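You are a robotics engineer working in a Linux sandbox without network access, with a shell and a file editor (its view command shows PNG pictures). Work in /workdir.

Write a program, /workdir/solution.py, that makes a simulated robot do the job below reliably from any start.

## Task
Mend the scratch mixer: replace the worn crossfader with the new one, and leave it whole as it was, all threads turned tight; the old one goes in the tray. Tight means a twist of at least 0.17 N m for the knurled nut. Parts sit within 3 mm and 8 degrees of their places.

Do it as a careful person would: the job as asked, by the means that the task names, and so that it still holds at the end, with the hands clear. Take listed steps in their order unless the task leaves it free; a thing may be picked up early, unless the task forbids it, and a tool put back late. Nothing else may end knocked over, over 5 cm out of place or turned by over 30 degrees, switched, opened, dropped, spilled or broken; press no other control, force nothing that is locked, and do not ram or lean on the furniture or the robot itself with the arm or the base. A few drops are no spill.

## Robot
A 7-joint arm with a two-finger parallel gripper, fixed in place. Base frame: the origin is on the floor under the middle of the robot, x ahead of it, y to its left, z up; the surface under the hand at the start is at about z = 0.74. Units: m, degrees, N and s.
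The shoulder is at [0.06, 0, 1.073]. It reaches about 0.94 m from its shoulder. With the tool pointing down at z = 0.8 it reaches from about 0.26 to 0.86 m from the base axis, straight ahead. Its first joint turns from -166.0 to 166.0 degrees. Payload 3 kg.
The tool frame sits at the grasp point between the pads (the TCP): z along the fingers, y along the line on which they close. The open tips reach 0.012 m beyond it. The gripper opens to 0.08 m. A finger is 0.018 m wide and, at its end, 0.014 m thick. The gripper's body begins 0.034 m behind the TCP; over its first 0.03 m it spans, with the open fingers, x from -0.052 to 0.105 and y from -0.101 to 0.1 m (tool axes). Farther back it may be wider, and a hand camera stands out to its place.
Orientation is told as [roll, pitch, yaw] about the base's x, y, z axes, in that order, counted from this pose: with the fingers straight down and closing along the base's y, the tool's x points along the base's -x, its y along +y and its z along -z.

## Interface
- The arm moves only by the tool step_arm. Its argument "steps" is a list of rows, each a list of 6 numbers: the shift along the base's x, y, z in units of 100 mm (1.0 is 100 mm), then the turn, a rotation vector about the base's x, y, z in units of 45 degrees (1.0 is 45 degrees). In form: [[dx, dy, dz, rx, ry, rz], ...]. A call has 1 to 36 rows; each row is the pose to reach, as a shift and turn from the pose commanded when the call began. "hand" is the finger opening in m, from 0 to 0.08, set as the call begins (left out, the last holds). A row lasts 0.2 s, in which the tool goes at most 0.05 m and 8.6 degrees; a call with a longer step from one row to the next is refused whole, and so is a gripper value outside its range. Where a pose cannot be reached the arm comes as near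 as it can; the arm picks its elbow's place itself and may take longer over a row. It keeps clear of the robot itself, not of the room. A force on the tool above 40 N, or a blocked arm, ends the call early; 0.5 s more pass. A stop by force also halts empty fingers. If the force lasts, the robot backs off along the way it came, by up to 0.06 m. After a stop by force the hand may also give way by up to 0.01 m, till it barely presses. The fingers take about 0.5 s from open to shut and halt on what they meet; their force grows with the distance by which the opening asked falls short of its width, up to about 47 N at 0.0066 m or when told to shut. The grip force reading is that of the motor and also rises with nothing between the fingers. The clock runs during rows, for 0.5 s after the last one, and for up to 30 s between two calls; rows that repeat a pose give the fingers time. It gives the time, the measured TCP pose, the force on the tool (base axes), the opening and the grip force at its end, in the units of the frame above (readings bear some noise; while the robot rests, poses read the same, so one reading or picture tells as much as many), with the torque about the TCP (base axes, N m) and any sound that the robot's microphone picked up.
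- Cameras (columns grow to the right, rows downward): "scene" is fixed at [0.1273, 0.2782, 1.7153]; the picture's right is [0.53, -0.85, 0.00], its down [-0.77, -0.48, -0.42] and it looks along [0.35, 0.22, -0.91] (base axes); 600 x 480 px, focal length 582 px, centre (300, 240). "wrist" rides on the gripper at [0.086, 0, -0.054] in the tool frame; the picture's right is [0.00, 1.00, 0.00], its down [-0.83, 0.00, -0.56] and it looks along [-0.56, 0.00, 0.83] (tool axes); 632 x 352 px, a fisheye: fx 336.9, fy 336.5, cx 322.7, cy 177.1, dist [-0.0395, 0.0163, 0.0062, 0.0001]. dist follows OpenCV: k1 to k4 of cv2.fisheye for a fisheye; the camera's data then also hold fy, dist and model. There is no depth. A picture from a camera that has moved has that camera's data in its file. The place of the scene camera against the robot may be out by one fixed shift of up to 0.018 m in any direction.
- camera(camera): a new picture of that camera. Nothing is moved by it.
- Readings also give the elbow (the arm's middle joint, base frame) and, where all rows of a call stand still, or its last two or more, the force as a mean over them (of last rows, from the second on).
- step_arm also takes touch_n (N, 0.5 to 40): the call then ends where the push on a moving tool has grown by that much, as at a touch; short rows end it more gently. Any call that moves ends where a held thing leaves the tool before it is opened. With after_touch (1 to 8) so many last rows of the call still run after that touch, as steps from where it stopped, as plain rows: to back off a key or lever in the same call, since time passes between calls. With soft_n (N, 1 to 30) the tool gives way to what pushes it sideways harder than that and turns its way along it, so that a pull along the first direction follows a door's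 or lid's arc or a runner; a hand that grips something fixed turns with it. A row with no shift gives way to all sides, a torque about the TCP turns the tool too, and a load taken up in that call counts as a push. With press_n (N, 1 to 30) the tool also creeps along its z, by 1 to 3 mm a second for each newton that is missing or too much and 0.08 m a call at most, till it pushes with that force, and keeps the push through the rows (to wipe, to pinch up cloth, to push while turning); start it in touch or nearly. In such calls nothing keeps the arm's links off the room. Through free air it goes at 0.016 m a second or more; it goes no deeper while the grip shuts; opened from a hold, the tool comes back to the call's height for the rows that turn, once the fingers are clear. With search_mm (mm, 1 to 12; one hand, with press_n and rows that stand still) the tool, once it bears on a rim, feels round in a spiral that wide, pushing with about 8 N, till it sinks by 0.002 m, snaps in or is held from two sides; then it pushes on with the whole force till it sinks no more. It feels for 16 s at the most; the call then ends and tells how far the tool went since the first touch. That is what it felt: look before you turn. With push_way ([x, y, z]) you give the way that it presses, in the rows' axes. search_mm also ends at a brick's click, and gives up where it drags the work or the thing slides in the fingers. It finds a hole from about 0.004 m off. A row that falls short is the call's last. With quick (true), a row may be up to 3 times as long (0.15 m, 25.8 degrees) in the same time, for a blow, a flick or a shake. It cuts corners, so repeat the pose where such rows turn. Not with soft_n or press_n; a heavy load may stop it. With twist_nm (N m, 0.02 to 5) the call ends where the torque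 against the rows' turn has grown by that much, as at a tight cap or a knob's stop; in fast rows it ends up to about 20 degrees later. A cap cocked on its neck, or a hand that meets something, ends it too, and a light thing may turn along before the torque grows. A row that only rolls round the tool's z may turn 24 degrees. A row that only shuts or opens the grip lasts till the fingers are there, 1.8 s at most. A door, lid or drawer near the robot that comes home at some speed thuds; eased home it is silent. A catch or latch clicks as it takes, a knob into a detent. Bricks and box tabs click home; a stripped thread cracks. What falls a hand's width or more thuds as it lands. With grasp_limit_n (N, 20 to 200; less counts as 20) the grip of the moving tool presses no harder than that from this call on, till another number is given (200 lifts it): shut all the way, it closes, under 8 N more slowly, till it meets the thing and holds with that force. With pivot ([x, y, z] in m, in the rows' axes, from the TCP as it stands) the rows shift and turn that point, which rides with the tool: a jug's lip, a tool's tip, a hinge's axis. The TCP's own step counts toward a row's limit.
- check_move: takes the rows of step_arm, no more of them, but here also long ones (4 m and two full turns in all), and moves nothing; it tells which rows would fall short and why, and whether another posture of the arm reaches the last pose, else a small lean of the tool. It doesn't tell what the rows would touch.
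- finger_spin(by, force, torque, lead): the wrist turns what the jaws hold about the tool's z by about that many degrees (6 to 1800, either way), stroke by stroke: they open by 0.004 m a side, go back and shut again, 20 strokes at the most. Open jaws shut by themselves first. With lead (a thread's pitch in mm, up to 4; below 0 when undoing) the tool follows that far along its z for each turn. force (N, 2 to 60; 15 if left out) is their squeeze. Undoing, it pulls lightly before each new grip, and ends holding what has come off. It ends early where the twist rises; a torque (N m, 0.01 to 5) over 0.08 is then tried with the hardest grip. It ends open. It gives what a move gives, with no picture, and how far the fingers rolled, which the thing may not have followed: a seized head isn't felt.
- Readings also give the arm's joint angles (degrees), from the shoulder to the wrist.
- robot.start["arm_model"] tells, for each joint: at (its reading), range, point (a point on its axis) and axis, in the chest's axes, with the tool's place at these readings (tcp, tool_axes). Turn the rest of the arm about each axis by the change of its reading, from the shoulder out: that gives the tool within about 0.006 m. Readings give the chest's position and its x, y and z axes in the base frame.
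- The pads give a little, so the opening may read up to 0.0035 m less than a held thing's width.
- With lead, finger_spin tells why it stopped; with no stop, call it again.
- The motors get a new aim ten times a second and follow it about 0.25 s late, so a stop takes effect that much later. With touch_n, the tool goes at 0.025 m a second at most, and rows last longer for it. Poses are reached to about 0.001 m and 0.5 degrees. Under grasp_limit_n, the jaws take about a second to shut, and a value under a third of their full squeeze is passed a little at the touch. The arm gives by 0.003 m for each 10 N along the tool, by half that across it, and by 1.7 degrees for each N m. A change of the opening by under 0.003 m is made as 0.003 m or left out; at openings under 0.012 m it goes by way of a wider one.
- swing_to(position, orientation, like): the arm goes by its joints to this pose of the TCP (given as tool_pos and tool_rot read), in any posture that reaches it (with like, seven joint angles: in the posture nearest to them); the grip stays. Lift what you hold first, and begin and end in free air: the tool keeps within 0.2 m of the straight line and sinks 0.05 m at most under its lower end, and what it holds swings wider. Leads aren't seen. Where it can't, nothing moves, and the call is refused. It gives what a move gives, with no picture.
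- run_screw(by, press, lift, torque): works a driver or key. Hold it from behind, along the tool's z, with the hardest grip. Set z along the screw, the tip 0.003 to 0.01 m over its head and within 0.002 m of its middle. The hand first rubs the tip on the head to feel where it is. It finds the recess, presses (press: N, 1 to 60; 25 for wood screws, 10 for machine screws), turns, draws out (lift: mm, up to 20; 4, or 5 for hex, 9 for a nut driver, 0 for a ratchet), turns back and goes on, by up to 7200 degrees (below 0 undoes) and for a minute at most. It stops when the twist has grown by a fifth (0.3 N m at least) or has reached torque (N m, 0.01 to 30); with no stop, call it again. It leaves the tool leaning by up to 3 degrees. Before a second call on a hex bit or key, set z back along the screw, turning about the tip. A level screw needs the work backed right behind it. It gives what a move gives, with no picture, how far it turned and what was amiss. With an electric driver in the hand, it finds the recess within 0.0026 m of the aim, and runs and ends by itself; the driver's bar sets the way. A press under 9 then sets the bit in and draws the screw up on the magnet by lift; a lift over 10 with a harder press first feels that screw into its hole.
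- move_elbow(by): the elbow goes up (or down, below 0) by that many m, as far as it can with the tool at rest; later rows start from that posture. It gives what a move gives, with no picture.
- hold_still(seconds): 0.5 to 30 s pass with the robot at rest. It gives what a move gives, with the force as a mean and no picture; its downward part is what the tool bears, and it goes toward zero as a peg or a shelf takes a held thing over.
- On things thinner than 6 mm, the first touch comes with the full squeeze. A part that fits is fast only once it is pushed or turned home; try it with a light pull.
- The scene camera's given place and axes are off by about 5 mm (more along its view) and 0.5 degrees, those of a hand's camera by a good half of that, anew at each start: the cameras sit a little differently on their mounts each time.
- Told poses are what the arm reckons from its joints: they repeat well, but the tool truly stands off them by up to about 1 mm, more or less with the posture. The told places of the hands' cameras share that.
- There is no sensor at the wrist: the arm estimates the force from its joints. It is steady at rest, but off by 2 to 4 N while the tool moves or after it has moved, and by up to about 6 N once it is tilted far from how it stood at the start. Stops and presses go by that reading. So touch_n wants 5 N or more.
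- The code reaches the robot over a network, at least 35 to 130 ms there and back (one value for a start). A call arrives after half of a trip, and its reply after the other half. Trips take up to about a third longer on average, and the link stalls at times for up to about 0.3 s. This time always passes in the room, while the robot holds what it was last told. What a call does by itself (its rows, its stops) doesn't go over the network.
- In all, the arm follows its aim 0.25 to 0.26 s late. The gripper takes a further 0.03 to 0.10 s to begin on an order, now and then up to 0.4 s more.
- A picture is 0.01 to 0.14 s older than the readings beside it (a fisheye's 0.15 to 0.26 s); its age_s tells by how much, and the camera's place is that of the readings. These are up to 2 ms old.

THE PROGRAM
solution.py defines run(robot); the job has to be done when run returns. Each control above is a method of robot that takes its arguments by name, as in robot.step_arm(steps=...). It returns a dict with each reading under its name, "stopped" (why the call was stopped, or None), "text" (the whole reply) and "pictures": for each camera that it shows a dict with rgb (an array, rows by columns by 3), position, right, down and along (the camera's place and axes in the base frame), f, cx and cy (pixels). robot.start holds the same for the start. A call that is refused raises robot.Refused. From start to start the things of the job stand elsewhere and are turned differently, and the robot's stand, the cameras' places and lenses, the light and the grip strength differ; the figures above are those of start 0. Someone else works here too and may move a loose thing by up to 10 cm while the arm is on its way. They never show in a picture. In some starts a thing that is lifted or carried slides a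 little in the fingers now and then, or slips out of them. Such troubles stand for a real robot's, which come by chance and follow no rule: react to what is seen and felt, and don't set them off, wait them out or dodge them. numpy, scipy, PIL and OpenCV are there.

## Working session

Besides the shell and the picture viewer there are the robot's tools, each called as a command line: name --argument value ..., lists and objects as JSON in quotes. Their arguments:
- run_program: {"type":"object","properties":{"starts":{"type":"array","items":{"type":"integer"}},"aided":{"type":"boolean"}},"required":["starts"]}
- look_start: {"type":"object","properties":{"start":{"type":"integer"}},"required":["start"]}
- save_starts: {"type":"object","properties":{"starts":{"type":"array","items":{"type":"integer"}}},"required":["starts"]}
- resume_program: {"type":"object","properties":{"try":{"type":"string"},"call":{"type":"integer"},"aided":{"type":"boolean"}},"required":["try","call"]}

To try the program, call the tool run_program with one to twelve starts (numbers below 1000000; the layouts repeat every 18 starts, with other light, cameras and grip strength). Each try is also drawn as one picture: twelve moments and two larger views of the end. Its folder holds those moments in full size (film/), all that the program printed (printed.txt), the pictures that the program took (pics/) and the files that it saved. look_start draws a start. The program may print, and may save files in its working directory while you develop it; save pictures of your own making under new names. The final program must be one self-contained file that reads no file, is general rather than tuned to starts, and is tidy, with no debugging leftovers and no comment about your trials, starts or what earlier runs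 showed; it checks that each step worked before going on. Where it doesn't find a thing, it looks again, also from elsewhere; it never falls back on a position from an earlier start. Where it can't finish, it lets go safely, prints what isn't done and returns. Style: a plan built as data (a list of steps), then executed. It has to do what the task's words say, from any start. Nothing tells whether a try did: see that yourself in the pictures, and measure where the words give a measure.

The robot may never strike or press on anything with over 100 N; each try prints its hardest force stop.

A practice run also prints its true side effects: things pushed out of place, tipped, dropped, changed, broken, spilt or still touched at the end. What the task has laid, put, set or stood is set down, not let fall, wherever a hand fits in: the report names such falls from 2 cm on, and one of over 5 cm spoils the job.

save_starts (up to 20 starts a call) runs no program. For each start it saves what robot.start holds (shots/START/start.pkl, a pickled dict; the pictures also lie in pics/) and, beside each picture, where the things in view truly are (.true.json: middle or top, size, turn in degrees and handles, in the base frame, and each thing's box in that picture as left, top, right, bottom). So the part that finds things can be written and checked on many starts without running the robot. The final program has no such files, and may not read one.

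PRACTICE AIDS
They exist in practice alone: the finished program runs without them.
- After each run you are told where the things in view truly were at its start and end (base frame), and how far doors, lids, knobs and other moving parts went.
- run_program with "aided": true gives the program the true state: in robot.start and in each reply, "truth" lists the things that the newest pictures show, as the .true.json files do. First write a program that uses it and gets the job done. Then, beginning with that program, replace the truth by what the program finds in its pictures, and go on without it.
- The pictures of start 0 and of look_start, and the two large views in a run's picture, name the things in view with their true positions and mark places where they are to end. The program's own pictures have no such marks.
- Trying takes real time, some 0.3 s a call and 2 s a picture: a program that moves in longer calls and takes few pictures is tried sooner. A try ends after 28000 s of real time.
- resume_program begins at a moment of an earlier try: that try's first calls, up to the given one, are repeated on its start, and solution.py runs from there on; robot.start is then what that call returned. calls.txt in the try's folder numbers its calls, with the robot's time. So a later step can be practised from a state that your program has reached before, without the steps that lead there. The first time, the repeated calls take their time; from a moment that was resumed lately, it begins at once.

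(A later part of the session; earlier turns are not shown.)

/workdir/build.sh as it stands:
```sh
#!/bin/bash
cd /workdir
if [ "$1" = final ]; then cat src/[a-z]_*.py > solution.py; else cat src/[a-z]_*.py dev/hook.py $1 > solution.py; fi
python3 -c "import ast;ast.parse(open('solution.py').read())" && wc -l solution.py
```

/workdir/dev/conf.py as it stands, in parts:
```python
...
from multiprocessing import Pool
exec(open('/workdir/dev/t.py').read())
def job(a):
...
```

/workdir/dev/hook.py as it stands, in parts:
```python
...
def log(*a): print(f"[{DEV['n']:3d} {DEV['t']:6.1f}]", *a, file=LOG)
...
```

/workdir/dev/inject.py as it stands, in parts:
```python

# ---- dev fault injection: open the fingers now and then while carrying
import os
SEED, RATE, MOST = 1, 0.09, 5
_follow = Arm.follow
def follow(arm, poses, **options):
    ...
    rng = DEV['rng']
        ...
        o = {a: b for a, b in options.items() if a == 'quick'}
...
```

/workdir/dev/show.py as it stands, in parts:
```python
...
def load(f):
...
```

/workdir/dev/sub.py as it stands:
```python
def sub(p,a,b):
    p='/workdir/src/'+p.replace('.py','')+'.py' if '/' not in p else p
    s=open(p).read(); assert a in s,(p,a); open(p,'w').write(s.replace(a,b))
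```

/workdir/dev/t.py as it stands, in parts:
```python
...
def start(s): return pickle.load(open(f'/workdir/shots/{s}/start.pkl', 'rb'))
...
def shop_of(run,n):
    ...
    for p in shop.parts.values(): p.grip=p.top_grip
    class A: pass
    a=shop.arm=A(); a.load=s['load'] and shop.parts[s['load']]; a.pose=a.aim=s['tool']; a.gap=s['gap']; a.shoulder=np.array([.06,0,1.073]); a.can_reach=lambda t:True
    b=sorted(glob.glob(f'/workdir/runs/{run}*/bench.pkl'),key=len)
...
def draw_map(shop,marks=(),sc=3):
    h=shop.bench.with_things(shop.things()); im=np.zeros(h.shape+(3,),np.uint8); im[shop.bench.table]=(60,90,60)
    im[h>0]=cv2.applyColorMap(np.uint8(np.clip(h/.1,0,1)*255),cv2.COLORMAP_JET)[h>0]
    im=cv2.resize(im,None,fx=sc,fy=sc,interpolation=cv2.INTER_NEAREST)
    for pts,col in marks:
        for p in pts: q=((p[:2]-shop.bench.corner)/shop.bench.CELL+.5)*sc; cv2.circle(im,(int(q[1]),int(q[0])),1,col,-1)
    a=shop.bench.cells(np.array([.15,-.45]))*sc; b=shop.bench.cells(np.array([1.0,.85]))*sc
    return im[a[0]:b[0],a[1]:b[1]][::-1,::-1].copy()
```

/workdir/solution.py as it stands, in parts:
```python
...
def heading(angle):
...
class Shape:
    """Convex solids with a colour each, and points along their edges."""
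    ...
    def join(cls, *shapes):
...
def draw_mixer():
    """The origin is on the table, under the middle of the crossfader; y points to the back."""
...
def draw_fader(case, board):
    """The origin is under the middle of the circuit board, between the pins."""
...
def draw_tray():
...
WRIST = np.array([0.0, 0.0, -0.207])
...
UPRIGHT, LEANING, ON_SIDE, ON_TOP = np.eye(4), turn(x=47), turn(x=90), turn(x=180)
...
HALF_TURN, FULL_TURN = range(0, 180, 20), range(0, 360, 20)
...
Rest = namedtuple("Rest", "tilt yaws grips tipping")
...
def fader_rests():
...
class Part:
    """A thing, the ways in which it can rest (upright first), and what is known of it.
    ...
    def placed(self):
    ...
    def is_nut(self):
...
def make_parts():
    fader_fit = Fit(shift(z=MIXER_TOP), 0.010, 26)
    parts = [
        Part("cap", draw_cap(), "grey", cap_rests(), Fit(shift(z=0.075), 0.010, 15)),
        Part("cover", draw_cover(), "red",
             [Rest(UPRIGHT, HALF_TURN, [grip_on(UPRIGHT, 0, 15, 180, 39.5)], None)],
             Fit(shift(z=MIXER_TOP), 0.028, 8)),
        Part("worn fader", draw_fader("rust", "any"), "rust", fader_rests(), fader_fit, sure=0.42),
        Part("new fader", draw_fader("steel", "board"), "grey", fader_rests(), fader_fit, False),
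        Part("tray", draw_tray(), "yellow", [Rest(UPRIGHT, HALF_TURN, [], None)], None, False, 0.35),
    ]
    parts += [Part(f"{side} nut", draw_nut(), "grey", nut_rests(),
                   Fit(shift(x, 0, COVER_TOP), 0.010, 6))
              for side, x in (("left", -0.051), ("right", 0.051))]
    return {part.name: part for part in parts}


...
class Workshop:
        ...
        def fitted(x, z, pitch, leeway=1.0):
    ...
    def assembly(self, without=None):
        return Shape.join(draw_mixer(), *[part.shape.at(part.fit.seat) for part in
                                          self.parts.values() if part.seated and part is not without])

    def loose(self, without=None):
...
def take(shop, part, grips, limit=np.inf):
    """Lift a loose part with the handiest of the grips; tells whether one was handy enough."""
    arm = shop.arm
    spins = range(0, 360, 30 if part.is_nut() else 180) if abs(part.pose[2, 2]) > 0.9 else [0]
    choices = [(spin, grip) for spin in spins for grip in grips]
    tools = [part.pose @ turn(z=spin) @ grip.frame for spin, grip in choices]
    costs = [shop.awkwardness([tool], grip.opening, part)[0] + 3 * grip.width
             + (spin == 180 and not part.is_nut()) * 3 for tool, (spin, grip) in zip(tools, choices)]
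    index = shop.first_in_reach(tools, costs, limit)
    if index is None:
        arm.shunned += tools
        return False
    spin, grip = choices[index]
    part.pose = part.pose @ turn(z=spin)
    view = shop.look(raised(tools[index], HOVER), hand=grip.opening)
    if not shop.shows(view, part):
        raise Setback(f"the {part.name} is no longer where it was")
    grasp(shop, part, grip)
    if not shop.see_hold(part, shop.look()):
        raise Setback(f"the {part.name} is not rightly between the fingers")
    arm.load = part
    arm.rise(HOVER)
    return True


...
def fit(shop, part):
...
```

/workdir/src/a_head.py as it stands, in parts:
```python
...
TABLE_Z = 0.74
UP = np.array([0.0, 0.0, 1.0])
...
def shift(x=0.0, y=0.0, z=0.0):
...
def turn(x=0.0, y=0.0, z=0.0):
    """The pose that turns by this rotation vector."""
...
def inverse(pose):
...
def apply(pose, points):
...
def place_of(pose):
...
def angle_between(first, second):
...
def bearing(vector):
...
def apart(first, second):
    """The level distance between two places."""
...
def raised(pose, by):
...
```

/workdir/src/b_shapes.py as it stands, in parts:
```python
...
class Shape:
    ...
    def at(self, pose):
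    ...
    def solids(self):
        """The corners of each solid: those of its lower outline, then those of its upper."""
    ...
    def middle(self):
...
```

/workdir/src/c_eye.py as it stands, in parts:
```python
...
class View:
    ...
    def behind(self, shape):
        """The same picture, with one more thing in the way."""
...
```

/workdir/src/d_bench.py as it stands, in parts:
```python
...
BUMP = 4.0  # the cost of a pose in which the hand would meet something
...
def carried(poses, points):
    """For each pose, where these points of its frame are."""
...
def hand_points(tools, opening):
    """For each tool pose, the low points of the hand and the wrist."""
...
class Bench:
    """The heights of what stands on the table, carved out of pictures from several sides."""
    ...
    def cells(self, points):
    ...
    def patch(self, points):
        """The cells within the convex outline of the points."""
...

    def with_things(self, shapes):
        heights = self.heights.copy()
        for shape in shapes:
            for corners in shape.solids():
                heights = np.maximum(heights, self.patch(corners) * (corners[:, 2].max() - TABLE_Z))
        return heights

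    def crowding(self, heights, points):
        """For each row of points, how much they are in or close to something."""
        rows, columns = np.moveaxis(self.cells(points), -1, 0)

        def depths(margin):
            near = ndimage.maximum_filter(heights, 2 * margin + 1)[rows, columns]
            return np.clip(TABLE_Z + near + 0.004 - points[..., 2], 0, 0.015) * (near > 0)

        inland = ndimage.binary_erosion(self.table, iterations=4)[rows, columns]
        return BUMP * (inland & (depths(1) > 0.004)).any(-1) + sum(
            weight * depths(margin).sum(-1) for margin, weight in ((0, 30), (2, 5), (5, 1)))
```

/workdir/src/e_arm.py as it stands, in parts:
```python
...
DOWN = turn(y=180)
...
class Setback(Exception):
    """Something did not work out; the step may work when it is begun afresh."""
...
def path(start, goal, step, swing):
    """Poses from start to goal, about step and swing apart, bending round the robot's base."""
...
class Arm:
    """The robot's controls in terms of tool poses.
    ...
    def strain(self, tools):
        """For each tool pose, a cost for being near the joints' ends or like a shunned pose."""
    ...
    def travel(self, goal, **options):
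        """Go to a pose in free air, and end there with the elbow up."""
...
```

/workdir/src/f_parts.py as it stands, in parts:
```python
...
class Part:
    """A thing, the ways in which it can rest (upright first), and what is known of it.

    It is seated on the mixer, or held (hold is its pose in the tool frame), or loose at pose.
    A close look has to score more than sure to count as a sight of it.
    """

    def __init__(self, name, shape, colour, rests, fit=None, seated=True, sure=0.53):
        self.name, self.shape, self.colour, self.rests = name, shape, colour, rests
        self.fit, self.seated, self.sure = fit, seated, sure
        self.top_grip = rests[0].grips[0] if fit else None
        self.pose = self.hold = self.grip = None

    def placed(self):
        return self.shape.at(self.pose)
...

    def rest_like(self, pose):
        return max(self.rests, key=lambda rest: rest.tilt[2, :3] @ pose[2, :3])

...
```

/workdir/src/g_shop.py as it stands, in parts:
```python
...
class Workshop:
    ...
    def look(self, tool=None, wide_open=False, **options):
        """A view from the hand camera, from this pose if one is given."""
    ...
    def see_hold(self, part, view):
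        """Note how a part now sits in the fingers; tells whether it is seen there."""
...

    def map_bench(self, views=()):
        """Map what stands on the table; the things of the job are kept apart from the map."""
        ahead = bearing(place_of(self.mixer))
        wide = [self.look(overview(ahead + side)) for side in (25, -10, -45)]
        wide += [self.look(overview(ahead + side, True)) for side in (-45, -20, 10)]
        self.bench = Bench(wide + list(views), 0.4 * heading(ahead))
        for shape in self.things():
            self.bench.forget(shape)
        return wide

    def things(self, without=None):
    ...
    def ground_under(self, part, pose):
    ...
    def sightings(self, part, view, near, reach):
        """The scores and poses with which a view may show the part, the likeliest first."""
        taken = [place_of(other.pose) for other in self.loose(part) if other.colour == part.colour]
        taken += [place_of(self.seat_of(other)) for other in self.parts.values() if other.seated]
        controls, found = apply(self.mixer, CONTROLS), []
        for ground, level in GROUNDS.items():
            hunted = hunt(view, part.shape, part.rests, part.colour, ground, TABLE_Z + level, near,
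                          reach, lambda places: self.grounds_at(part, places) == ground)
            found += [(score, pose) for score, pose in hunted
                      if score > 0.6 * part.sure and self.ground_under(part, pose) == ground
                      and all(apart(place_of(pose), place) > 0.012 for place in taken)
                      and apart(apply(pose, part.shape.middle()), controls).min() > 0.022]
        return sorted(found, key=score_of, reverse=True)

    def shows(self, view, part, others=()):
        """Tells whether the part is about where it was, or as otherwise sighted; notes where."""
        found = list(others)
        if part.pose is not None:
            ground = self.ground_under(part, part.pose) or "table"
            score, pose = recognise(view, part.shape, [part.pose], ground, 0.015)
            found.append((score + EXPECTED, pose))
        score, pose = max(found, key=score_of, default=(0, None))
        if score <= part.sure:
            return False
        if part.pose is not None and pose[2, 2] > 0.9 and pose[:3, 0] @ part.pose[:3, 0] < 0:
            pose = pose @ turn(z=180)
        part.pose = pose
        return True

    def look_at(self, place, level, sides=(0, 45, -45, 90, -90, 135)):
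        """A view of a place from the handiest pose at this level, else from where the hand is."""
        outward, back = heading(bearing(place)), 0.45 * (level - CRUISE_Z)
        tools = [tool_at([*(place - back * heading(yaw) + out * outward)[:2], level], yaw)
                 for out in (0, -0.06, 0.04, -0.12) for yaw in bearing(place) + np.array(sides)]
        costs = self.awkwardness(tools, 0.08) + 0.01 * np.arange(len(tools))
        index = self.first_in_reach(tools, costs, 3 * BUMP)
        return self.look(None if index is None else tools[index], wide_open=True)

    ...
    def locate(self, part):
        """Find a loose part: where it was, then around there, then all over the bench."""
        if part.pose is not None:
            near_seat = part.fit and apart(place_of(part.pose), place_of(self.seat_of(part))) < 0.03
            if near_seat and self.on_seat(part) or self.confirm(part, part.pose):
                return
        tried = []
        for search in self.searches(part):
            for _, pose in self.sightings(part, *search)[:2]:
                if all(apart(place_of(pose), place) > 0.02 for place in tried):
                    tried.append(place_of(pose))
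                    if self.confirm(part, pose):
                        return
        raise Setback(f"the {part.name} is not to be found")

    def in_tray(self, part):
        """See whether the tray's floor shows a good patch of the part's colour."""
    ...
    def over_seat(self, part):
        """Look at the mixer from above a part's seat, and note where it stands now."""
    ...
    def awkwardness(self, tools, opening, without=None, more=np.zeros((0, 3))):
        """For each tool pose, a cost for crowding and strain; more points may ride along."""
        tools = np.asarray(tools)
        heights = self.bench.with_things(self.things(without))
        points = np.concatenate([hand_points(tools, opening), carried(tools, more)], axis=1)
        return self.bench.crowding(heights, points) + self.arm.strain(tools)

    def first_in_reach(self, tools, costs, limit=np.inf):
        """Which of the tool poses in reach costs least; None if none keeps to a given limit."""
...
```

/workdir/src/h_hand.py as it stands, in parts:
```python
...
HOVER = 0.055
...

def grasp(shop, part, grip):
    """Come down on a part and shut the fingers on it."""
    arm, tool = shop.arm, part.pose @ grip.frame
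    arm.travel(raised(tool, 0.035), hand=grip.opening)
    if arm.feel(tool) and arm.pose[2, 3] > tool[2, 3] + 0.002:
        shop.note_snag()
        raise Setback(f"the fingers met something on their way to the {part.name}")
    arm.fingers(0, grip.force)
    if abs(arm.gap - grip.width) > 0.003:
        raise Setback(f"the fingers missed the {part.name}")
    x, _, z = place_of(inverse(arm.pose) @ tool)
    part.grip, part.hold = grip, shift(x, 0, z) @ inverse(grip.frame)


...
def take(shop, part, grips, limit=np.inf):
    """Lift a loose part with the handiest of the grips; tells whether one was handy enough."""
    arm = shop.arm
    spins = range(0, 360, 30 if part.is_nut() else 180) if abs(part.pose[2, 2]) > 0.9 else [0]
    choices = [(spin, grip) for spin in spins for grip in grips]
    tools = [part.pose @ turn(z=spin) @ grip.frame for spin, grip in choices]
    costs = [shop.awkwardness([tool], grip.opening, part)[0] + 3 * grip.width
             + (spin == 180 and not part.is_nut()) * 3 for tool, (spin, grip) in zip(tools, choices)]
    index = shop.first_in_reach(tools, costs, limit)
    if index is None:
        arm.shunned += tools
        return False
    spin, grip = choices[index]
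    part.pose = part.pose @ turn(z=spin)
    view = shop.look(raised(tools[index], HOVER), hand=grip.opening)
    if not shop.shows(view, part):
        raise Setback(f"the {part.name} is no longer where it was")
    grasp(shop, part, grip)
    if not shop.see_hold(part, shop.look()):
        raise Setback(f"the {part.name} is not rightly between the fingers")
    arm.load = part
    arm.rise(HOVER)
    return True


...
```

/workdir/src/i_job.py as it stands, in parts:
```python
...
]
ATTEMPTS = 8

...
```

```bash
cd /workdir && cat > /tmp/ed.py <<'EOF'
exec(open('/workdir/dev/sub.py').read())
# --- the mixer must never be bumped, whatever else is in the way
sub('d_bench','''    def with_things(self, shapes):
        heights = self.heights.copy()
        for shape in shapes:
            for corners in shape.solids():
                heights = np.maximum(heights, self.patch(corners) * (corners[:, 2].max() - TABLE_Z))
        return heights

    def crowding(self, heights, points):
        """For each row of points, how much they are in or close to something."""
        rows, columns = np.moveaxis(self.cells(points), -1, 0)

        def depths(margin):
            near = ndimage.maximum_filter(heights, 2 * margin + 1)[rows, columns]
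            return np.clip(TABLE_Z + near + 0.004 - points[..., 2], 0, 0.015) * (near > 0)

        inland = ndimage.binary_erosion(self.table, iterations=4)[rows, columns]
        return BUMP * (inland & (depths(1) > 0.004)).any(-1) + sum(
            weight * depths(margin).sum(-1) for margin, weight in ((0, 30), (2, 5), (5, 1)))
''','''    def heights_of(self, shape):
        return np.max([self.patch(corners) * (corners[:, 2].max() - TABLE_Z)
                       for corners in shape.solids()], 0)

    def crowding(self, points, mixer, things):
        """For each row of points, how much they are in or close to something."""
        rows, columns = np.moveaxis(self.cells(points), -1, 0)
        delicate = self.heights_of(mixer)
        everything = np.max([self.heights, delicate, *map(self.heights_of, things)], 0)

        def depths(heights, margin):
            near = ndimage.maximum_filter(heights, 2 * margin + 1)[rows, columns]
            return np.clip(TABLE_Z + near + 0.004 - points[..., 2], 0, 0.015) * (near > 0)

        inland = ndimage.binary_erosion(self.table, iterations=4)[rows, columns]
        bumps = sum(weight * (inland & (depths(heights, 1) > 0.004)).any(-1)
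                    for heights, weight in ((everything, 1), (delicate, 2)))
        return BUMP * bumps + sum(weight * depths(everything, margin).sum(-1)
                                  for margin, weight in ((0, 30), (2, 5), (5, 1)))
''')
sub('g_shop','''        heights = self.bench.with_things(self.things(without))
        points = np.concatenate([hand_points(tools, opening), carried(tools, more)], axis=1)
        return self.bench.crowding(heights, points) + self.arm.strain(tools)
''','''        points = np.concatenate([hand_points(tools, opening), carried(tools, more)], axis=1)
        mixer, *things = self.things(without)
        return self.bench.crowding(points, mixer, things) + self.arm.strain(tools)
''')
# --- a part that has shifted between two pictures is looked at once more
sub('g_shop','''    def look_at(self, place, level''','''    def lies_still(self, part):
        """Tells whether a part is in sight from here, and at one place in two pictures running."""
        for _ in range(2):
            before = place_of(part.pose)
            if not self.shows(self.look(), part):
                return False
            if apart(before, place_of(part.pose)) < 0.003:
                return True
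        return False

    def look_at(self, place, level''')
sub('h_hand','''    view = shop.look(raised(tools[index], HOVER), hand=grip.opening)
    if not shop.shows(view, part):
''','''    arm.travel(raised(tools[index], HOVER), hand=grip.opening)
    if not shop.lies_still(part):
''')
EOF
python3 /tmp/ed.py
cat > /tmp/p.py <<'EOF'
s=open('/workdir/dev/t.py').read()
s=s.replace("    class A: pass\n    a=shop.arm=A(); ","    a=shop.arm=Arm.__new__(Arm); a.shunned=[]; ")
s=s.replace("h=shop.bench.with_things(shop.things());","h=np.max([shop.bench.heights,*map(shop.bench.heights_of,shop.things())],0);")
open('/workdir/dev/t.py','w').write(s)
EOF
python3 /tmp/p.py
grep -n "view" runs/033_start52/log.txt | sed -n '/\[33[0-9]/p'
cat > /tmp/q.py <<'EOF'
exec(open('/workdir/dev/t.py').read())
import re
n=[int(re.search(r'view (\d+)',l).group(1)) for l in open('/workdir/runs/033_start52/log.txt') if l.startswith('[342') and ' view ' in l][0]
shop,v=shop_of('033_start52',n); p=shop.parts['right nut']; g=p.top_grip
tools=[p.pose@turn(z=s)@g.frame for s in range(0,360,30)]
t0=time.time()
for t in tools: print('%.0f'%bearing(t[:3,0]), shop.awkwardness([t],g.opening,p).round(2))
print(time.time()-t0)
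t=shift(*place_of(tools[0]))@turn(z=136)@DOWN
cv2.imwrite('/tmp/a.png',np.hstack([cv2.resize(draw_map(shop,[(hand_points(t[None],.045)[0],(255,255,255))],sc=3),None,fx=1,fy=1)]))
EOF
python3 /tmp/q.py
```

```text
434:[332  575.4]    view 66 wrist
439:[335  579.7]    view 67 wrist
-44 [13.44]
-14 [16.5]
16 [20.88]
46 [19.86]
76 [17.73]
106 [5.81]
136 [13.46]
166 [16.5]
-164 [20.68]
-134 [18.47]
-104 [8.52]
-74 [5.71]
0.1907036304473877
```

View /tmp/a.png

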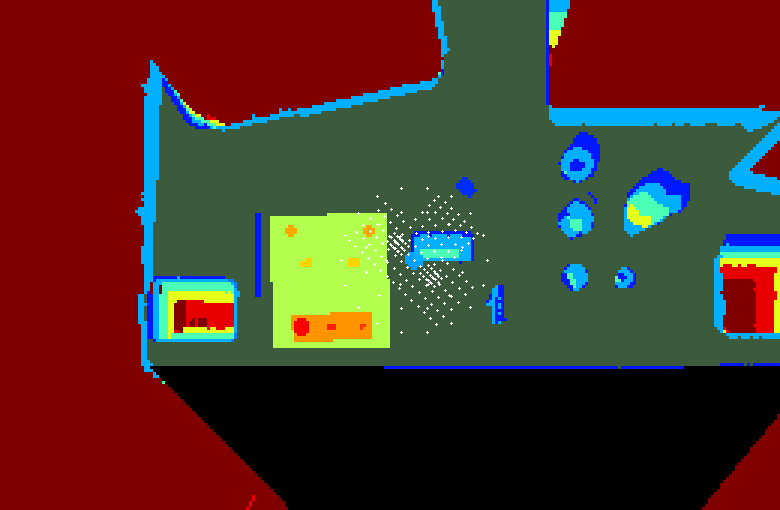

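```bash
cd /workdir && nproc && cat > /tmp/fp.py <<'EOF'
exec(open('/workdir/dev/t.py').read())
import multiprocessing as mp,os
cv2.setNumThreads(1)
TN = {'cap': 'fader cap', 'cover': 'fader cover', 'worn fader': 'worn crossfader', 'new fader': 'new crossfader', 'left nut': 'knurled nut'}
def job(a):
    run,n=a; shop,v=shop_of(run,n); out=[]
    if shop.mixer is None or n<15 or v.screen is None: return out
    if shop.arm.load: v=v.behind(shop.arm.load.shape.at(shop.arm.pose@shop.arm.load.hold))
    for name in ('cap','left nut','new fader','worn fader'):
        p=shop.parts[name]
        if p.seated: continue
        for sc,po in shop.sightings(p,v,place_of(shop.arm.pose),0.25):
            m=apply(po,p.shape.middle())
            d=min([apart(m,np.array(t['centre'])) for t in v.d['truth'] if t['name']==TN[name]]+[9])
            known=p.pose is not None and apart(m,place_of(p.pose))<0.03
            if d>0.03 and not known and sc>p.sure-0.08:
                near=min(v.d['truth'],key=lambda t:apart(m,np.array(t.get('centre',t.get('top')))))
                out.append((run,n,name,round(sc,2),np.round(apply(inverse(shop.mixer),m)*1000).tolist(),round(angle_between(po[:3,2],UP)),near['name'],round(float(apart(m,place_of(shop.arm.pose))),2),round(shop.arm.pose[2,3],2)))
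    return out
jobs=[(os.path.basename(d),int(f[-7:-4])) for d in sorted(glob.glob('/workdir/runs/033_start*')) for f in sorted(glob.glob(d+'/v*.pkl'))]
print(len(jobs))
with mp.Pool(os.cpu_count()) as P:
    for r in P.imap(job,jobs[::2]):
        for x in r: print(x,flush=True)
EOF
OMP_NUM_THREADS=1 OPENBLAS_NUM_THREADS=1 timeout 560 python3 /tmp/fp.py
```

```text
2
841
('033_start44', 25, 'cap', 0.49, [83.0, 143.0, 62.0], 90, 'scratch mixer channel two gain knob', 0.25, np.float64(0.82))
('033_start44', 41, 'cap', 0.48, [-43.0, 4.0, 67.0], 90, 'scratch mixer', 0.14, np.float64(0.87))
('033_start44', 43, 'cap', 0.46, [511.0, 95.0, 7.0], 90, 'felt ring', 0.21, np.float64(0.82))
('033_start44', 49, 'cap', 0.48, [426.0, 246.0, 9.0], 0, 'ear pad', 0.13, np.float64(0.75))
('033_start44', 49, 'cap', 0.48, [427.0, 246.0, 9.0], 0, 'ear pad', 0.13, np.float64(0.75))
('033_start44', 59, 'worn fader', 0.38, [225.0, 91.0, 15.0], 47, 'spare part holder', 0.14, np.float64(0.81))
('033_start44', 67, 'worn fader', 0.37, [22.0, 146.0, 66.0], 90, 'scratch mixer channel two gain knob', 0.15, np.float64(0.87))
('033_start45', 17, 'cap', 0.51, [210.0, 287.0, 7.0], 90, 'new crossfader', 0.23, np.float64(0.81))
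('033_start45', 19, 'cap', 0.58, [202.0, 282.0, 7.0], 90, 'new crossfader', 0.21, np.float64(0.81))
('033_start45', 21, 'cap', 0.47, [255.0, 306.0, 12.0], 90, 'new crossfader', 0.03, np.float64(0.86))
('033_start45', 47, 'worn fader', 0.42, [-34.0, 10.0, 75.0], 0, 'new crossfader', 0.03, np.float64(0.86))
('033_start45', 49, 'worn fader', 0.39, [41.0, 82.0, 66.0], 90, 'scratch mixer channel two fader', 0.27, np.float64(0.86))
('033_start46', 29, 'new fader', 0.54, [40.0, -80.0, 15.0], 47, 'fader cover', 0.18, np.float64(0.87))
('033_start46', 37, 'left nut', 0.46, [253.0, -87.0, 8.0], 180, 'fader cover', 0.04, np.float64(0.81))
('033_start46', 37, 'new fader', 0.49, [280.0, -93.0, 20.0], 0, 'fader cover', 0.03, np.float64(0.81))
('033_start46', 49, 'cap', 0.46, [487.0, -40.0, 7.0], 90, 'felt ring', 0.19, np.float64(0.81))
('033_start46', 63, 'worn fader', 0.4, [162.0, -25.0, 20.0], 0, 'spare part holder', 0.13, np.float64(0.81))
('033_start46', 63, 'worn fader', 0.34, [396.0, -64.0, 15.0], 47, 'speaker driver', 0.24, np.float64(0.81))
('033_start46', 71, 'worn fader', 0.37, [-1.0, 88.0, 75.0], 0, 'scratch mixer', 0.09, np.float64(0.87))
('033_start46', 71, 'worn fader', 0.36, [124.0, 257.0, 20.0], 0, 'scratch mixer channel two gain knob', 0.29, np.float64(0.87))
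('033_start46', 71, 'worn fader', 0.36, [-1.0, 89.0, 75.0], 0, 'scratch mixer', 0.09, np.float64(0.87))
('033_start46', 71, 'worn fader', 0.35, [-12.0, 109.0, 70.0], 47, 'scratch mixer channel one fader', 0.11, np.float64(0.87))
('033_start47', 21, 'cap', 0.56, [29.0, 162.0, 64.0], 0, 'scratch mixer channel two gain knob', 0.16, np.float64(0.87))
('033_start47', 23, 'cap', 0.49, [43.0, 202.0, 12.0], 90, 'scratch mixer channel two gain knob', 0.12, np.float64(0.77))
('033_start47', 23, 'cap', 0.47, [284.0, 337.0, 7.0], 90, 'ear pad', 0.16, np.float64(0.77))
('033_start47', 33, 'cap', 0.57, [331.0, 421.0, 12.0], 90, 'ear pad', 0.26, np.float64(0.81))
('033_start47', 39, 'left nut', 0.46, [-85.0, 151.0, 67.0], 90, 'scratch mixer channel one gain knob', 0.14, np.float64(0.86))
('033_start47', 39, 'left nut', 0.46, [-85.0, 151.0, 67.0], 90, 'scratch mixer channel one gain knob', 0.14, np.float64(0.86))
('033_start47', 39, 'worn fader', 0.38, [-240.0, 1.0, 20.0], 0, 'scrap tray', 0.08, np.float64(0.86))
('033_start47', 41, 'left nut', 0.47, [-85.0, 152.0, 67.0], 90, 'scratch mixer channel one gain knob', 0.14, np.float64(0.87))
('033_start47', 43, 'worn fader', 0.37, [87.0, 182.0, 70.0], 47, 'scratch mixer channel two gain knob', 0.23, np.float64(0.82))
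('033_start47', 45, 'cap', 0.5, [-79.0, -37.0, 7.0], 90, 'new crossfader', 0.09, np.float64(0.86))
('033_start47', 53, 'cap', 0.55, [331.0, 426.0, 7.0], 90, 'ear pad', 0.26, np.float64(0.81))
('033_start47', 53, 'worn fader', 0.43, [203.0, 150.0, 20.0], 0, 'spare part holder', 0.09, np.float64(0.81))
('033_start47', 55, 'worn fader', 0.38, [-213.0, 4.0, 20.0], 0, 'worn crossfader', 0.16, np.float64(0.87))
('033_start47', 55, 'worn fader', 0.37, [-306.0, 51.0, 20.0], 0, 'scrap tray', 0.26, np.float64(0.87))
('033_start47', 61, 'worn fader', 0.41, [143.0, 113.0, 20.0], 0, 'spare part holder', 0.15, np.float64(0.87))
('033_start47', 63, 'worn fader', 0.41, [143.0, 113.0, 20.0], 0, 'spare part holder', 0.15, np.float64(0.87))
('033_start47', 67, 'worn fader', 0.38, [-20.0, 147.0, 66.0], 90, 'scratch mixer channel one gain knob', 0.15, np.float64(0.87))
('033_start47', 67, 'worn fader', 0.38, [15.0, 142.0, 66.0], 90, 'scratch mixer channel two fader', 0.14, np.float64(0.87))
('033_start48', 37, 'cap', 0.59, [347.0, 250.0, 7.0], 90, 'ear pad', 0.16, np.float64(0.81))
('033_start48', 39, 'cap', 0.47, [-51.0, 309.0, 12.0], 90, 'scratch mixer channel one gain knob', 0.23, np.float64(0.86))
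('033_start48', 43, 'worn fader', 0.39, [201.0, 18.0, 20.0], 0, 'spare part holder', 0.13, np.float64(0.82))
('033_start48', 43, 'worn fader', 0.39, [201.0, 18.0, 20.0], 0, 'spare part holder', 0.13, np.float64(0.82))
('033_start48', 65, 'worn fader', 0.39, [269.0, -178.0, 15.0], 47, 'fader cap', 0.15, np.float64(0.81))
('033_start48', 67, 'worn fader', 0.35, [13.0, 152.0, 66.0], 90, 'scratch mixer channel two gain knob', 0.15, np.float64(0.87))
('033_start49', 47, 'worn fader', 0.37, [222.0, -190.0, 20.0], 0, 'knurled nut', 0.21, np.float64(0.86))
```

```bash
cd /workdir && cat > /tmp/ed.py <<'EOF'
exec(open('/workdir/dev/sub.py').read())
sub('f_parts','''    A close look has to score more than sure to count as a sight of it.
''','''    A close look has to score more than sure to count as a sight of it. Misses are the places
    where the hand has reached for it in vain.
''')
sub('f_parts','''        self.pose = self.hold = self.grip = None
''','''        self.pose = self.hold = self.grip = None
        self.misses = []
''')
sub('f_parts','''    def rest_like(self, pose):''','''    def may_be_at(self, pose):
        """After two misses, whatever is seen at a place is taken for something else."""
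        return sum(apart(place_of(pose), place) < 0.015 for place in self.misses) < 2

    def rest_like(self, pose):''')
sub('g_shop','''                      if score > 0.6 * part.sure and self.ground_under(part, pose) == ground
''','''                      if score > 0.6 * part.sure and part.may_be_at(pose)
                      and self.ground_under(part, pose) == ground
''')
sub('g_shop','''        if part.pose is not None:
            ground = self.ground_under(part, part.pose) or "table"
''','''        if part.pose is not None and part.may_be_at(part.pose):
            ground = self.ground_under(part, part.pose) or "table"
''')
sub('g_shop','''        raise Setback(f"the {part.name} is not to be found")

    def in_tray''','''        part.misses.clear()
        raise Setback(f"the {part.name} is not to be found")

    def in_tray''')
sub('h_hand','''    grasp(shop, part, grip)
    if not shop.see_hold(part, shop.look()):
        raise Setback(f"the {part.name} is not rightly between the fingers")
    arm.load = part
''','''    part.misses.append(place_of(part.pose))
    grasp(shop, part, grip)
    if not shop.see_hold(part, shop.look()):
        raise Setback(f"the {part.name} is not rightly between the fingers")
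    arm.load, part.misses = part, []
''')
sub('i_job','ATTEMPTS = 8','ATTEMPTS = 10')
sub('g_shop','def map_bench(self, views=()):','def map_bench(self, views):')
sub('g_shop','Bench(wide + list(views),','Bench(wide + views,')
EOF
python3 /tmp/ed.py; awk 'length>100{print FILENAME": "FNR": "$0}' src/*.py; python3 -m pyflakes --version; python3 -m pycodestyle --version; for f in src/*.py; do echo $f; head -4 $f | cut -c1-40 | cat -A | head -3; done
```

```text
src/b_shapes.py: 89: CONTROLS = np.array([(side * x, y, 0) for side in (-1, 1) for x, y in ((40, 106), (64, 159))]) / 1000
src/e_arm.py: 126:         wrist, elbow = apply(self.pose, WRIST) - self.shoulder, self.reading["elbow"] - self.shoulder
src/f_parts.py: 103:         Part("tray", draw_tray(), "yellow", [Rest(UPRIGHT, HALF_TURN, [], None)], None, False, 0.35),
src/g_shop.py: 51:             best = max((fitted(x, z, pitch) for x in (-0.006, 0, 0.006) for z in (-0.004, 0.003, 0.01)
src/g_shop.py: 62:                                           self.parts.values() if part.seated and part is not without])
src/g_shop.py: 118:         return [self.assembly(without).at(self.mixer)] + [part.placed() for part in self.loose(without)]
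src/h_hand.py: 35:              + (spin == 180 and not part.is_nut()) * 3 for tool, (spin, grip) in zip(tools, choices)]
src/a_head.py
"""Replace the worn crossfader of a scra$
$
Things are found by fitting models of th$
src/b_shapes.py
$
# --------------------------------------$
$
src/c_eye.py
$
# --------------------------------------$
$
src/d_bench.py
$
# --------------------------------------$
$
src/e_arm.py
$
$
# --------------------------------------$
src/f_parts.py
$
$
# --------------------------------------$
src/g_shop.py
$
$
# --------------------------------------$
src/h_hand.py
$
$
# --------------------------------------$
src/i_job.py
$
$
# --------------------------------------$
python3.13: No module named pyflakes
python3.13: No module named pycodestyle
```

```bash
cd /workdir && cat > /tmp/ed.py <<'EOF'
exec(open('/workdir/dev/sub.py').read())
sub('b_shapes','''CONTROLS = np.array([(side * x, y, 0) for side in (-1, 1) for x, y in ((40, 106), (64, 159))]) / 1000
''','''# The mixer's other faders and knobs, which look much like the cap and are to be left alone.
CONTROLS = np.array([(-40, 106, 0), (40, 106, 0), (-64, 159, 0), (64, 159, 0)]) / 1000
''')
sub('e_arm','''        wrist, elbow = apply(self.pose, WRIST) - self.shoulder, self.reading["elbow"] - self.shoulder
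        return abs(elbow @ heading(bearing(wrist) + 90)) > 0.12
''','''        sideways = heading(bearing(apply(self.pose, WRIST) - self.shoulder) + 90)
        return abs((self.reading["elbow"] - self.shoulder) @ sideways) > 0.12
''')
sub('f_parts','''        Part("new fader", draw_fader("steel", "board"), "grey", fader_rests(), fader_fit, False),
        Part("tray", draw_tray(), "yellow", [Rest(UPRIGHT, HALF_TURN, [], None)], None, False, 0.35),
''','''        Part("new fader", draw_fader("steel", "board"), "grey", fader_rests(), fader_fit,
             seated=False),
        Part("tray", draw_tray(), "yellow", [Rest(UPRIGHT, HALF_TURN, [], None)],
             seated=False, sure=0.35),
''')
sub('g_shop','''            best = max((fitted(x, z, pitch) for x in (-0.006, 0, 0.006) for z in (-0.004, 0.003, 0.01)
                        for pitch in (-15, 0, 15)), key=support_of)
''','''            best = max((fitted(x, z, pitch) for x in (-0.006, 0, 0.006)
                        for z in (-0.004, 0.003, 0.01) for pitch in (-15, 0, 15)), key=support_of)
''')
sub('g_shop','''        return Shape.join(draw_mixer(), *[part.shape.at(part.fit.seat) for part in
                                          self.parts.values() if part.seated and part is not without])
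''','''        seated = [part for part in self.parts.values() if part.seated and part is not without]
        return Shape.join(draw_mixer(), *[part.shape.at(part.fit.seat) for part in seated])
''')
sub('g_shop','''        return [self.assembly(without).at(self.mixer)] + [part.placed() for part in self.loose(without)]
''','''        """The mixer with what is on it, then the loose parts."""
        return [self.assembly(without).at(self.mixer), *map(Part.placed, self.loose(without))]
''')
sub('h_hand','''    costs = [shop.awkwardness([tool], grip.opening, part)[0] + 3 * grip.width
             + (spin == 180 and not part.is_nut()) * 3 for tool, (spin, grip) in zip(tools, choices)]
''','''    costs = [shop.awkwardness([tool], grip.opening, part)[0] + 3 * grip.width
             + 3 * (spin == 180 and not part.is_nut())
             for tool, (spin, grip) in zip(tools, choices)]
''')
for f in ('b_shapes','c_eye','d_bench'):
    p=f'/workdir/src/{f}.py'; s=open(p).read(); open(p,'w').write('\n'+s)
EOF
python3 /tmp/ed.py; awk 'length>100{print FILENAME": "FNR": "$0}' src/*.py; ./build.sh final; cat > /tmp/unused.py <<'EOF'
import ast,re,collections
s=open('/workdir/solution.py').read(); t=ast.parse(s)
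names=collections.Counter()
for n in ast.walk(t):
    if isinstance(n,ast.Name) and isinstance(n.ctx,ast.Load): names[n.id]+=1
    if isinstance(n,ast.Attribute) and isinstance(n.ctx,ast.Load): names[n.attr]+=1
for n in ast.walk(t):
    if isinstance(n,(ast.FunctionDef,ast.ClassDef)) and not names[n.name]: print('unused def',n.name)
    if isinstance(n,ast.Name) and isinstance(n.ctx,ast.Store) and not names[n.id]: print('unused name',n.id,n.lineno)
    if isinstance(n,ast.Attribute) and isinstance(n.ctx,ast.Store) and not names[n.attr]: print('unused attr',n.attr,n.lineno)
    if isinstance(n,ast.FunctionDef):
        used={m.id for m in ast.walk(n) if isinstance(m,ast.Name) and isinstance(m.ctx,ast.Load)}
        for a in n.args.args:
            if a.arg not in used and a.arg not in('self','cls'): print('unused arg',n.name,a.arg)
        for m in ast.walk(n):
            if isinstance(m,ast.Name) and isinstance(m.ctx,ast.Store) and m.id not in used and m.id!='_': print('unused local',n.name,m.id)
print([m.start() for m in re.finditer(r'\n{4,}',s)])
EOF
python3 /tmp/unused.py; grep -n -B3 -A2 "^# ------" solution.py | head -90 | cut -c1-90
```

```text
1644 solution.py
unused def run
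unused def __init__
unused def __init__
unused def __init__
unused def __init__
unused def __init__
unused def __init__
unused name _ 1444
unused name _ 504
unused name _ 1161
unused name _ 1181
unused name _ 1294
unused name _ 324
unused name _ 557
unused name _ 633
unused name _ 811
unused name _ 1086
unused name _ 1242
unused name _ 1417
unused name _ 538
unused name _ 811
unused name _ 1212
unused name _ 1185
unused name _ 1370
unused name _ 1190
unused name _ 1642
[2673, 9610, 25698]
18-UP = np.array([0.0, 0.0, 1.0])
19-
20-
21:# ------------------------------------------------------------------ poses
22-
23-def shift(x=0.0, y=0.0, z=0.0):
--
101-
102-
103-
104:# ------------------------------------------------------------------ part drawings
105-
106-def circle(diameter, x=0.0, y=0.0, sides=16):
--
253-
254-
255-
256:# ------------------------------------------------------------------ seeing
257-
258-# Log colours are told as lightness, greenness and warmth, counted from those of the t
--
575-
576-
577-
578:# ------------------------------------------------------------------ room on the table
579-
580-BUMP = 4.0  # the cost of a pose in which the hand would meet something
--
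680-                                  for margin, weight in ((0, 30), (2, 5), (5, 1)))
681-
682-
683:# ------------------------------------------------------------------ moving
684-
685-DOWN = turn(y=180)
--
884-        return self.robot.camera(camera=camera)["pictures"][camera]
885-
886-
887:# ------------------------------------------------------------------ the things of the
888-
889-UPRIGHT, LEANING, ON_SIDE, ON_TOP = np.eye(4), turn(x=47), turn(x=90), turn(x=180)
--
994-    return {part.name: part for part in parts}
995-
996-
997:# ------------------------------------------------------------------ knowing where thi
998-
999-# Tool places and yaws in the mixer's frame from which the hand camera's mounting is w
--
1275-        return None
1276-
1277-
1278:# ------------------------------------------------------------------ handling
1279-
1280-HOVER = 0.055
--
1429-        shop.locate(part)
1430-
1431-
1432:# ------------------------------------------------------------------ work on the mixe
1433-
1434-STROKE = 125  # a stroke of the wrist goes this far to either side of its middle
--
1519-            raise Setback(f"the {part.name} is not home")
1520-
1521-
1522:# ------------------------------------------------------------------ the steps of the
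1523-
1524-def survey(shop):
```

```bash
cd /workdir && for f in b_shapes c_eye d_bench; do sed -i '1d' src/$f.py; done; ./build.sh final; python3 /tmp/unused.py | tail -1; cat > dev/fail.py <<'EOF'

# ---- dev: the cover never goes on
_insert = insert
def insert(shop, part):
    if part.name == 'cover':
        shop.over_seat(part); raise Setback('forced')
    _insert(shop, part)
ATTEMPTS = 2
EOF
./build.sh dev/fail.py
```

```text
1641 solution.py
[]
1721 solution.py
```

run_program --starts '[45]' --aided true

```text
start 45: the program ran to its end; ended at 403 s after 242 calls; force stops 0; side effects: none; picture: runs/034_start45/film.png
truly, at the start (base frame, m): scratch mixer middle [0.623, 0.301, 0.781], turned -110.0 degrees; fader cover middle [0.551, 0.327, 0.804], turned -110.0 degrees; fader cap middle [0.551, 0.327, 0.824], turned -110.0 degrees; new crossfader middle [0.737, 0.008, 0.751], turned -70.0 degrees; knurled nut middle [0.569, 0.375, 0.82], turned -110.0 degrees; knurled nut middle [0.534, 0.279, 0.82], turned -110.0 degrees; worn crossfader middle [0.551, 0.327, 0.805], turned -110.0 degrees; scrap tray top [0.663, 0.53, 0.744], turned -97.0 degrees
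truly, at the end (base frame, m): scratch mixer middle [0.623, 0.301, 0.781], turned -110.0 degrees; fader cover middle [0.734, 0.033, 0.749], turned -105.0 degrees; fader cap middle [0.533, 0.113, 0.749], turned -45.0 degrees; new crossfader middle [0.552, 0.327, 0.805], turned -110.0 degrees; knurled nut middle [0.653, -0.007, 0.748], turned -159.0 degrees; knurled nut middle [0.534, 0.034, 0.748], turned -124.0 degrees; worn crossfader middle [0.663, 0.513, 0.764], turned -135.0 degrees; scrap tray top [0.664, 0.53, 0.744], turned -97.0 degrees; spare part holder middle [0.635, 0.11, 0.747], turned -90.0 degrees; grille cap middle [0.68, -0.11, 0.75], turned -90.0 degrees; ear pad middle [0.775, -0.115, 0.749], turned -90.0 degrees; scratch mixer channel two gain knob middle [0.678, 0.213, 0.803], turned to -0.0 degrees (shut -140.0, open 140.0); speaker driver middle [0.585, -0.11, 0.748], turned -90.0 degrees; scratch mixer channel two fader middle [0.637, 0.253, 0.801], slid to 0.036 (shut 0.0, open 0.045); ear cup middle [0.705, -0.241, 0.753], turned -90.0 degrees; scratch mixer channel one gain knob middle [0.722, 0.333, 0.803], turned to -0.0 degrees (shut -140.0, open 140.0)
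truly, parts that move: scratch mixer channel one fader slides from 0 (shut) to 45 (open) mm: 36 at the start, 36 to 36 on the way, 36 at the end; scratch mixer channel two fader slides from 0 (shut) to 45 (open) mm: 36 at the start, 36 to 36 on the way, 36 at the end; scratch mixer channel one gain knob turns from -140 (shut) to 140 (open) degrees: 0 at the start, 0 to 0 on the way, -0 at the end; scratch mixer channel two gain knob turns from -140 (shut) to 140 (open) degrees: 0 at the start, 0 to 0 on the way, -0 at the end
put the cover back: forced
put the cover back: forced
Not done: put the cover back; do the left nut up tight; do the right nut up tight; push the cap on; take the hand away
t=403 calls=242 cpu=25
```

```bash
cd /workdir && sed -i 's/^SEED, RATE, MOST = .*/SEED, RATE, MOST = 7, 0.12, 5/' dev/inject.py && ./build.sh dev/inject.py && grep -A12 "stand the new fader up" runs/034_start45/log.txt | cut -c1-170
```

```text
1737 solution.py
[ 81  151.8] ===== stand the new fader up
[ 82  151.8] chose cost 0.03 (best 0.03) (737.0 8.6 865.0 yaw -134.3 tilt 180.0) wind 0
[ 83  153.9]    x7 {'hand': 0.08} [736.6, 9.1, 864.6] [0.0, 0.2, 45.6] F [0.7, 1.5, -0.8] gap 80.1 J 24 40 -27 96 23 49 -58 
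[ 84  153.9]    view 21 wrist
[ 84  153.9] sightings new fader [('0.77', '(746.3 11.3 751.0 yaw -70.6 tilt 90.0)')]
[ 84  153.9] shows new fader True 0.77 ['0.77', '0.70'] (746.3 11.3 751.0 yaw -70.6 tilt 90.0) TRUE d=[-0.2, -0.1, -0.0] yaw -70.0 tilt 90
[ 84  153.9] none of cost 10.93
[ 85  153.9] chose cost 0.10 (best 0.10) (739.7 9.0 766.0 yaw -70.6 tilt 180.0) wind 64
[ 86  157.5]    x9 {'hand': 0.04} [740.1, 9.1, 821.3] [0.2, -0.1, 109.6] F [2.1, -0.1, -1.1] gap 40.0 J 13 42 -14 95 14 44 -117 
[ 87  157.5]    view 22 wrist
[ 87  157.5] shows new fader True 0.76 [] (746.9 11.8 751.0 yaw -70.7 tilt 90.0) TRUE d=[0.4, 0.4, -0.0] yaw -70.0 tilt 90
[ 88  158.6]    x2 {'hand': 0.04} [740.2, 9.2, 800.7] [0.1, -0.1, 109.0] F [1.1, 0.5, -0.8] gap 40.0 J 13 45 -14 94 15 42 -117 
[ 89  161.7]    x12 {'touch_n': 7} [740.8, 9.8, 766.1] [-0.1, 0.1, 109.3] F [0.9, 0.3, -1.0] gap 40.0 J 13 49 -14 93 16 39 -118 
```

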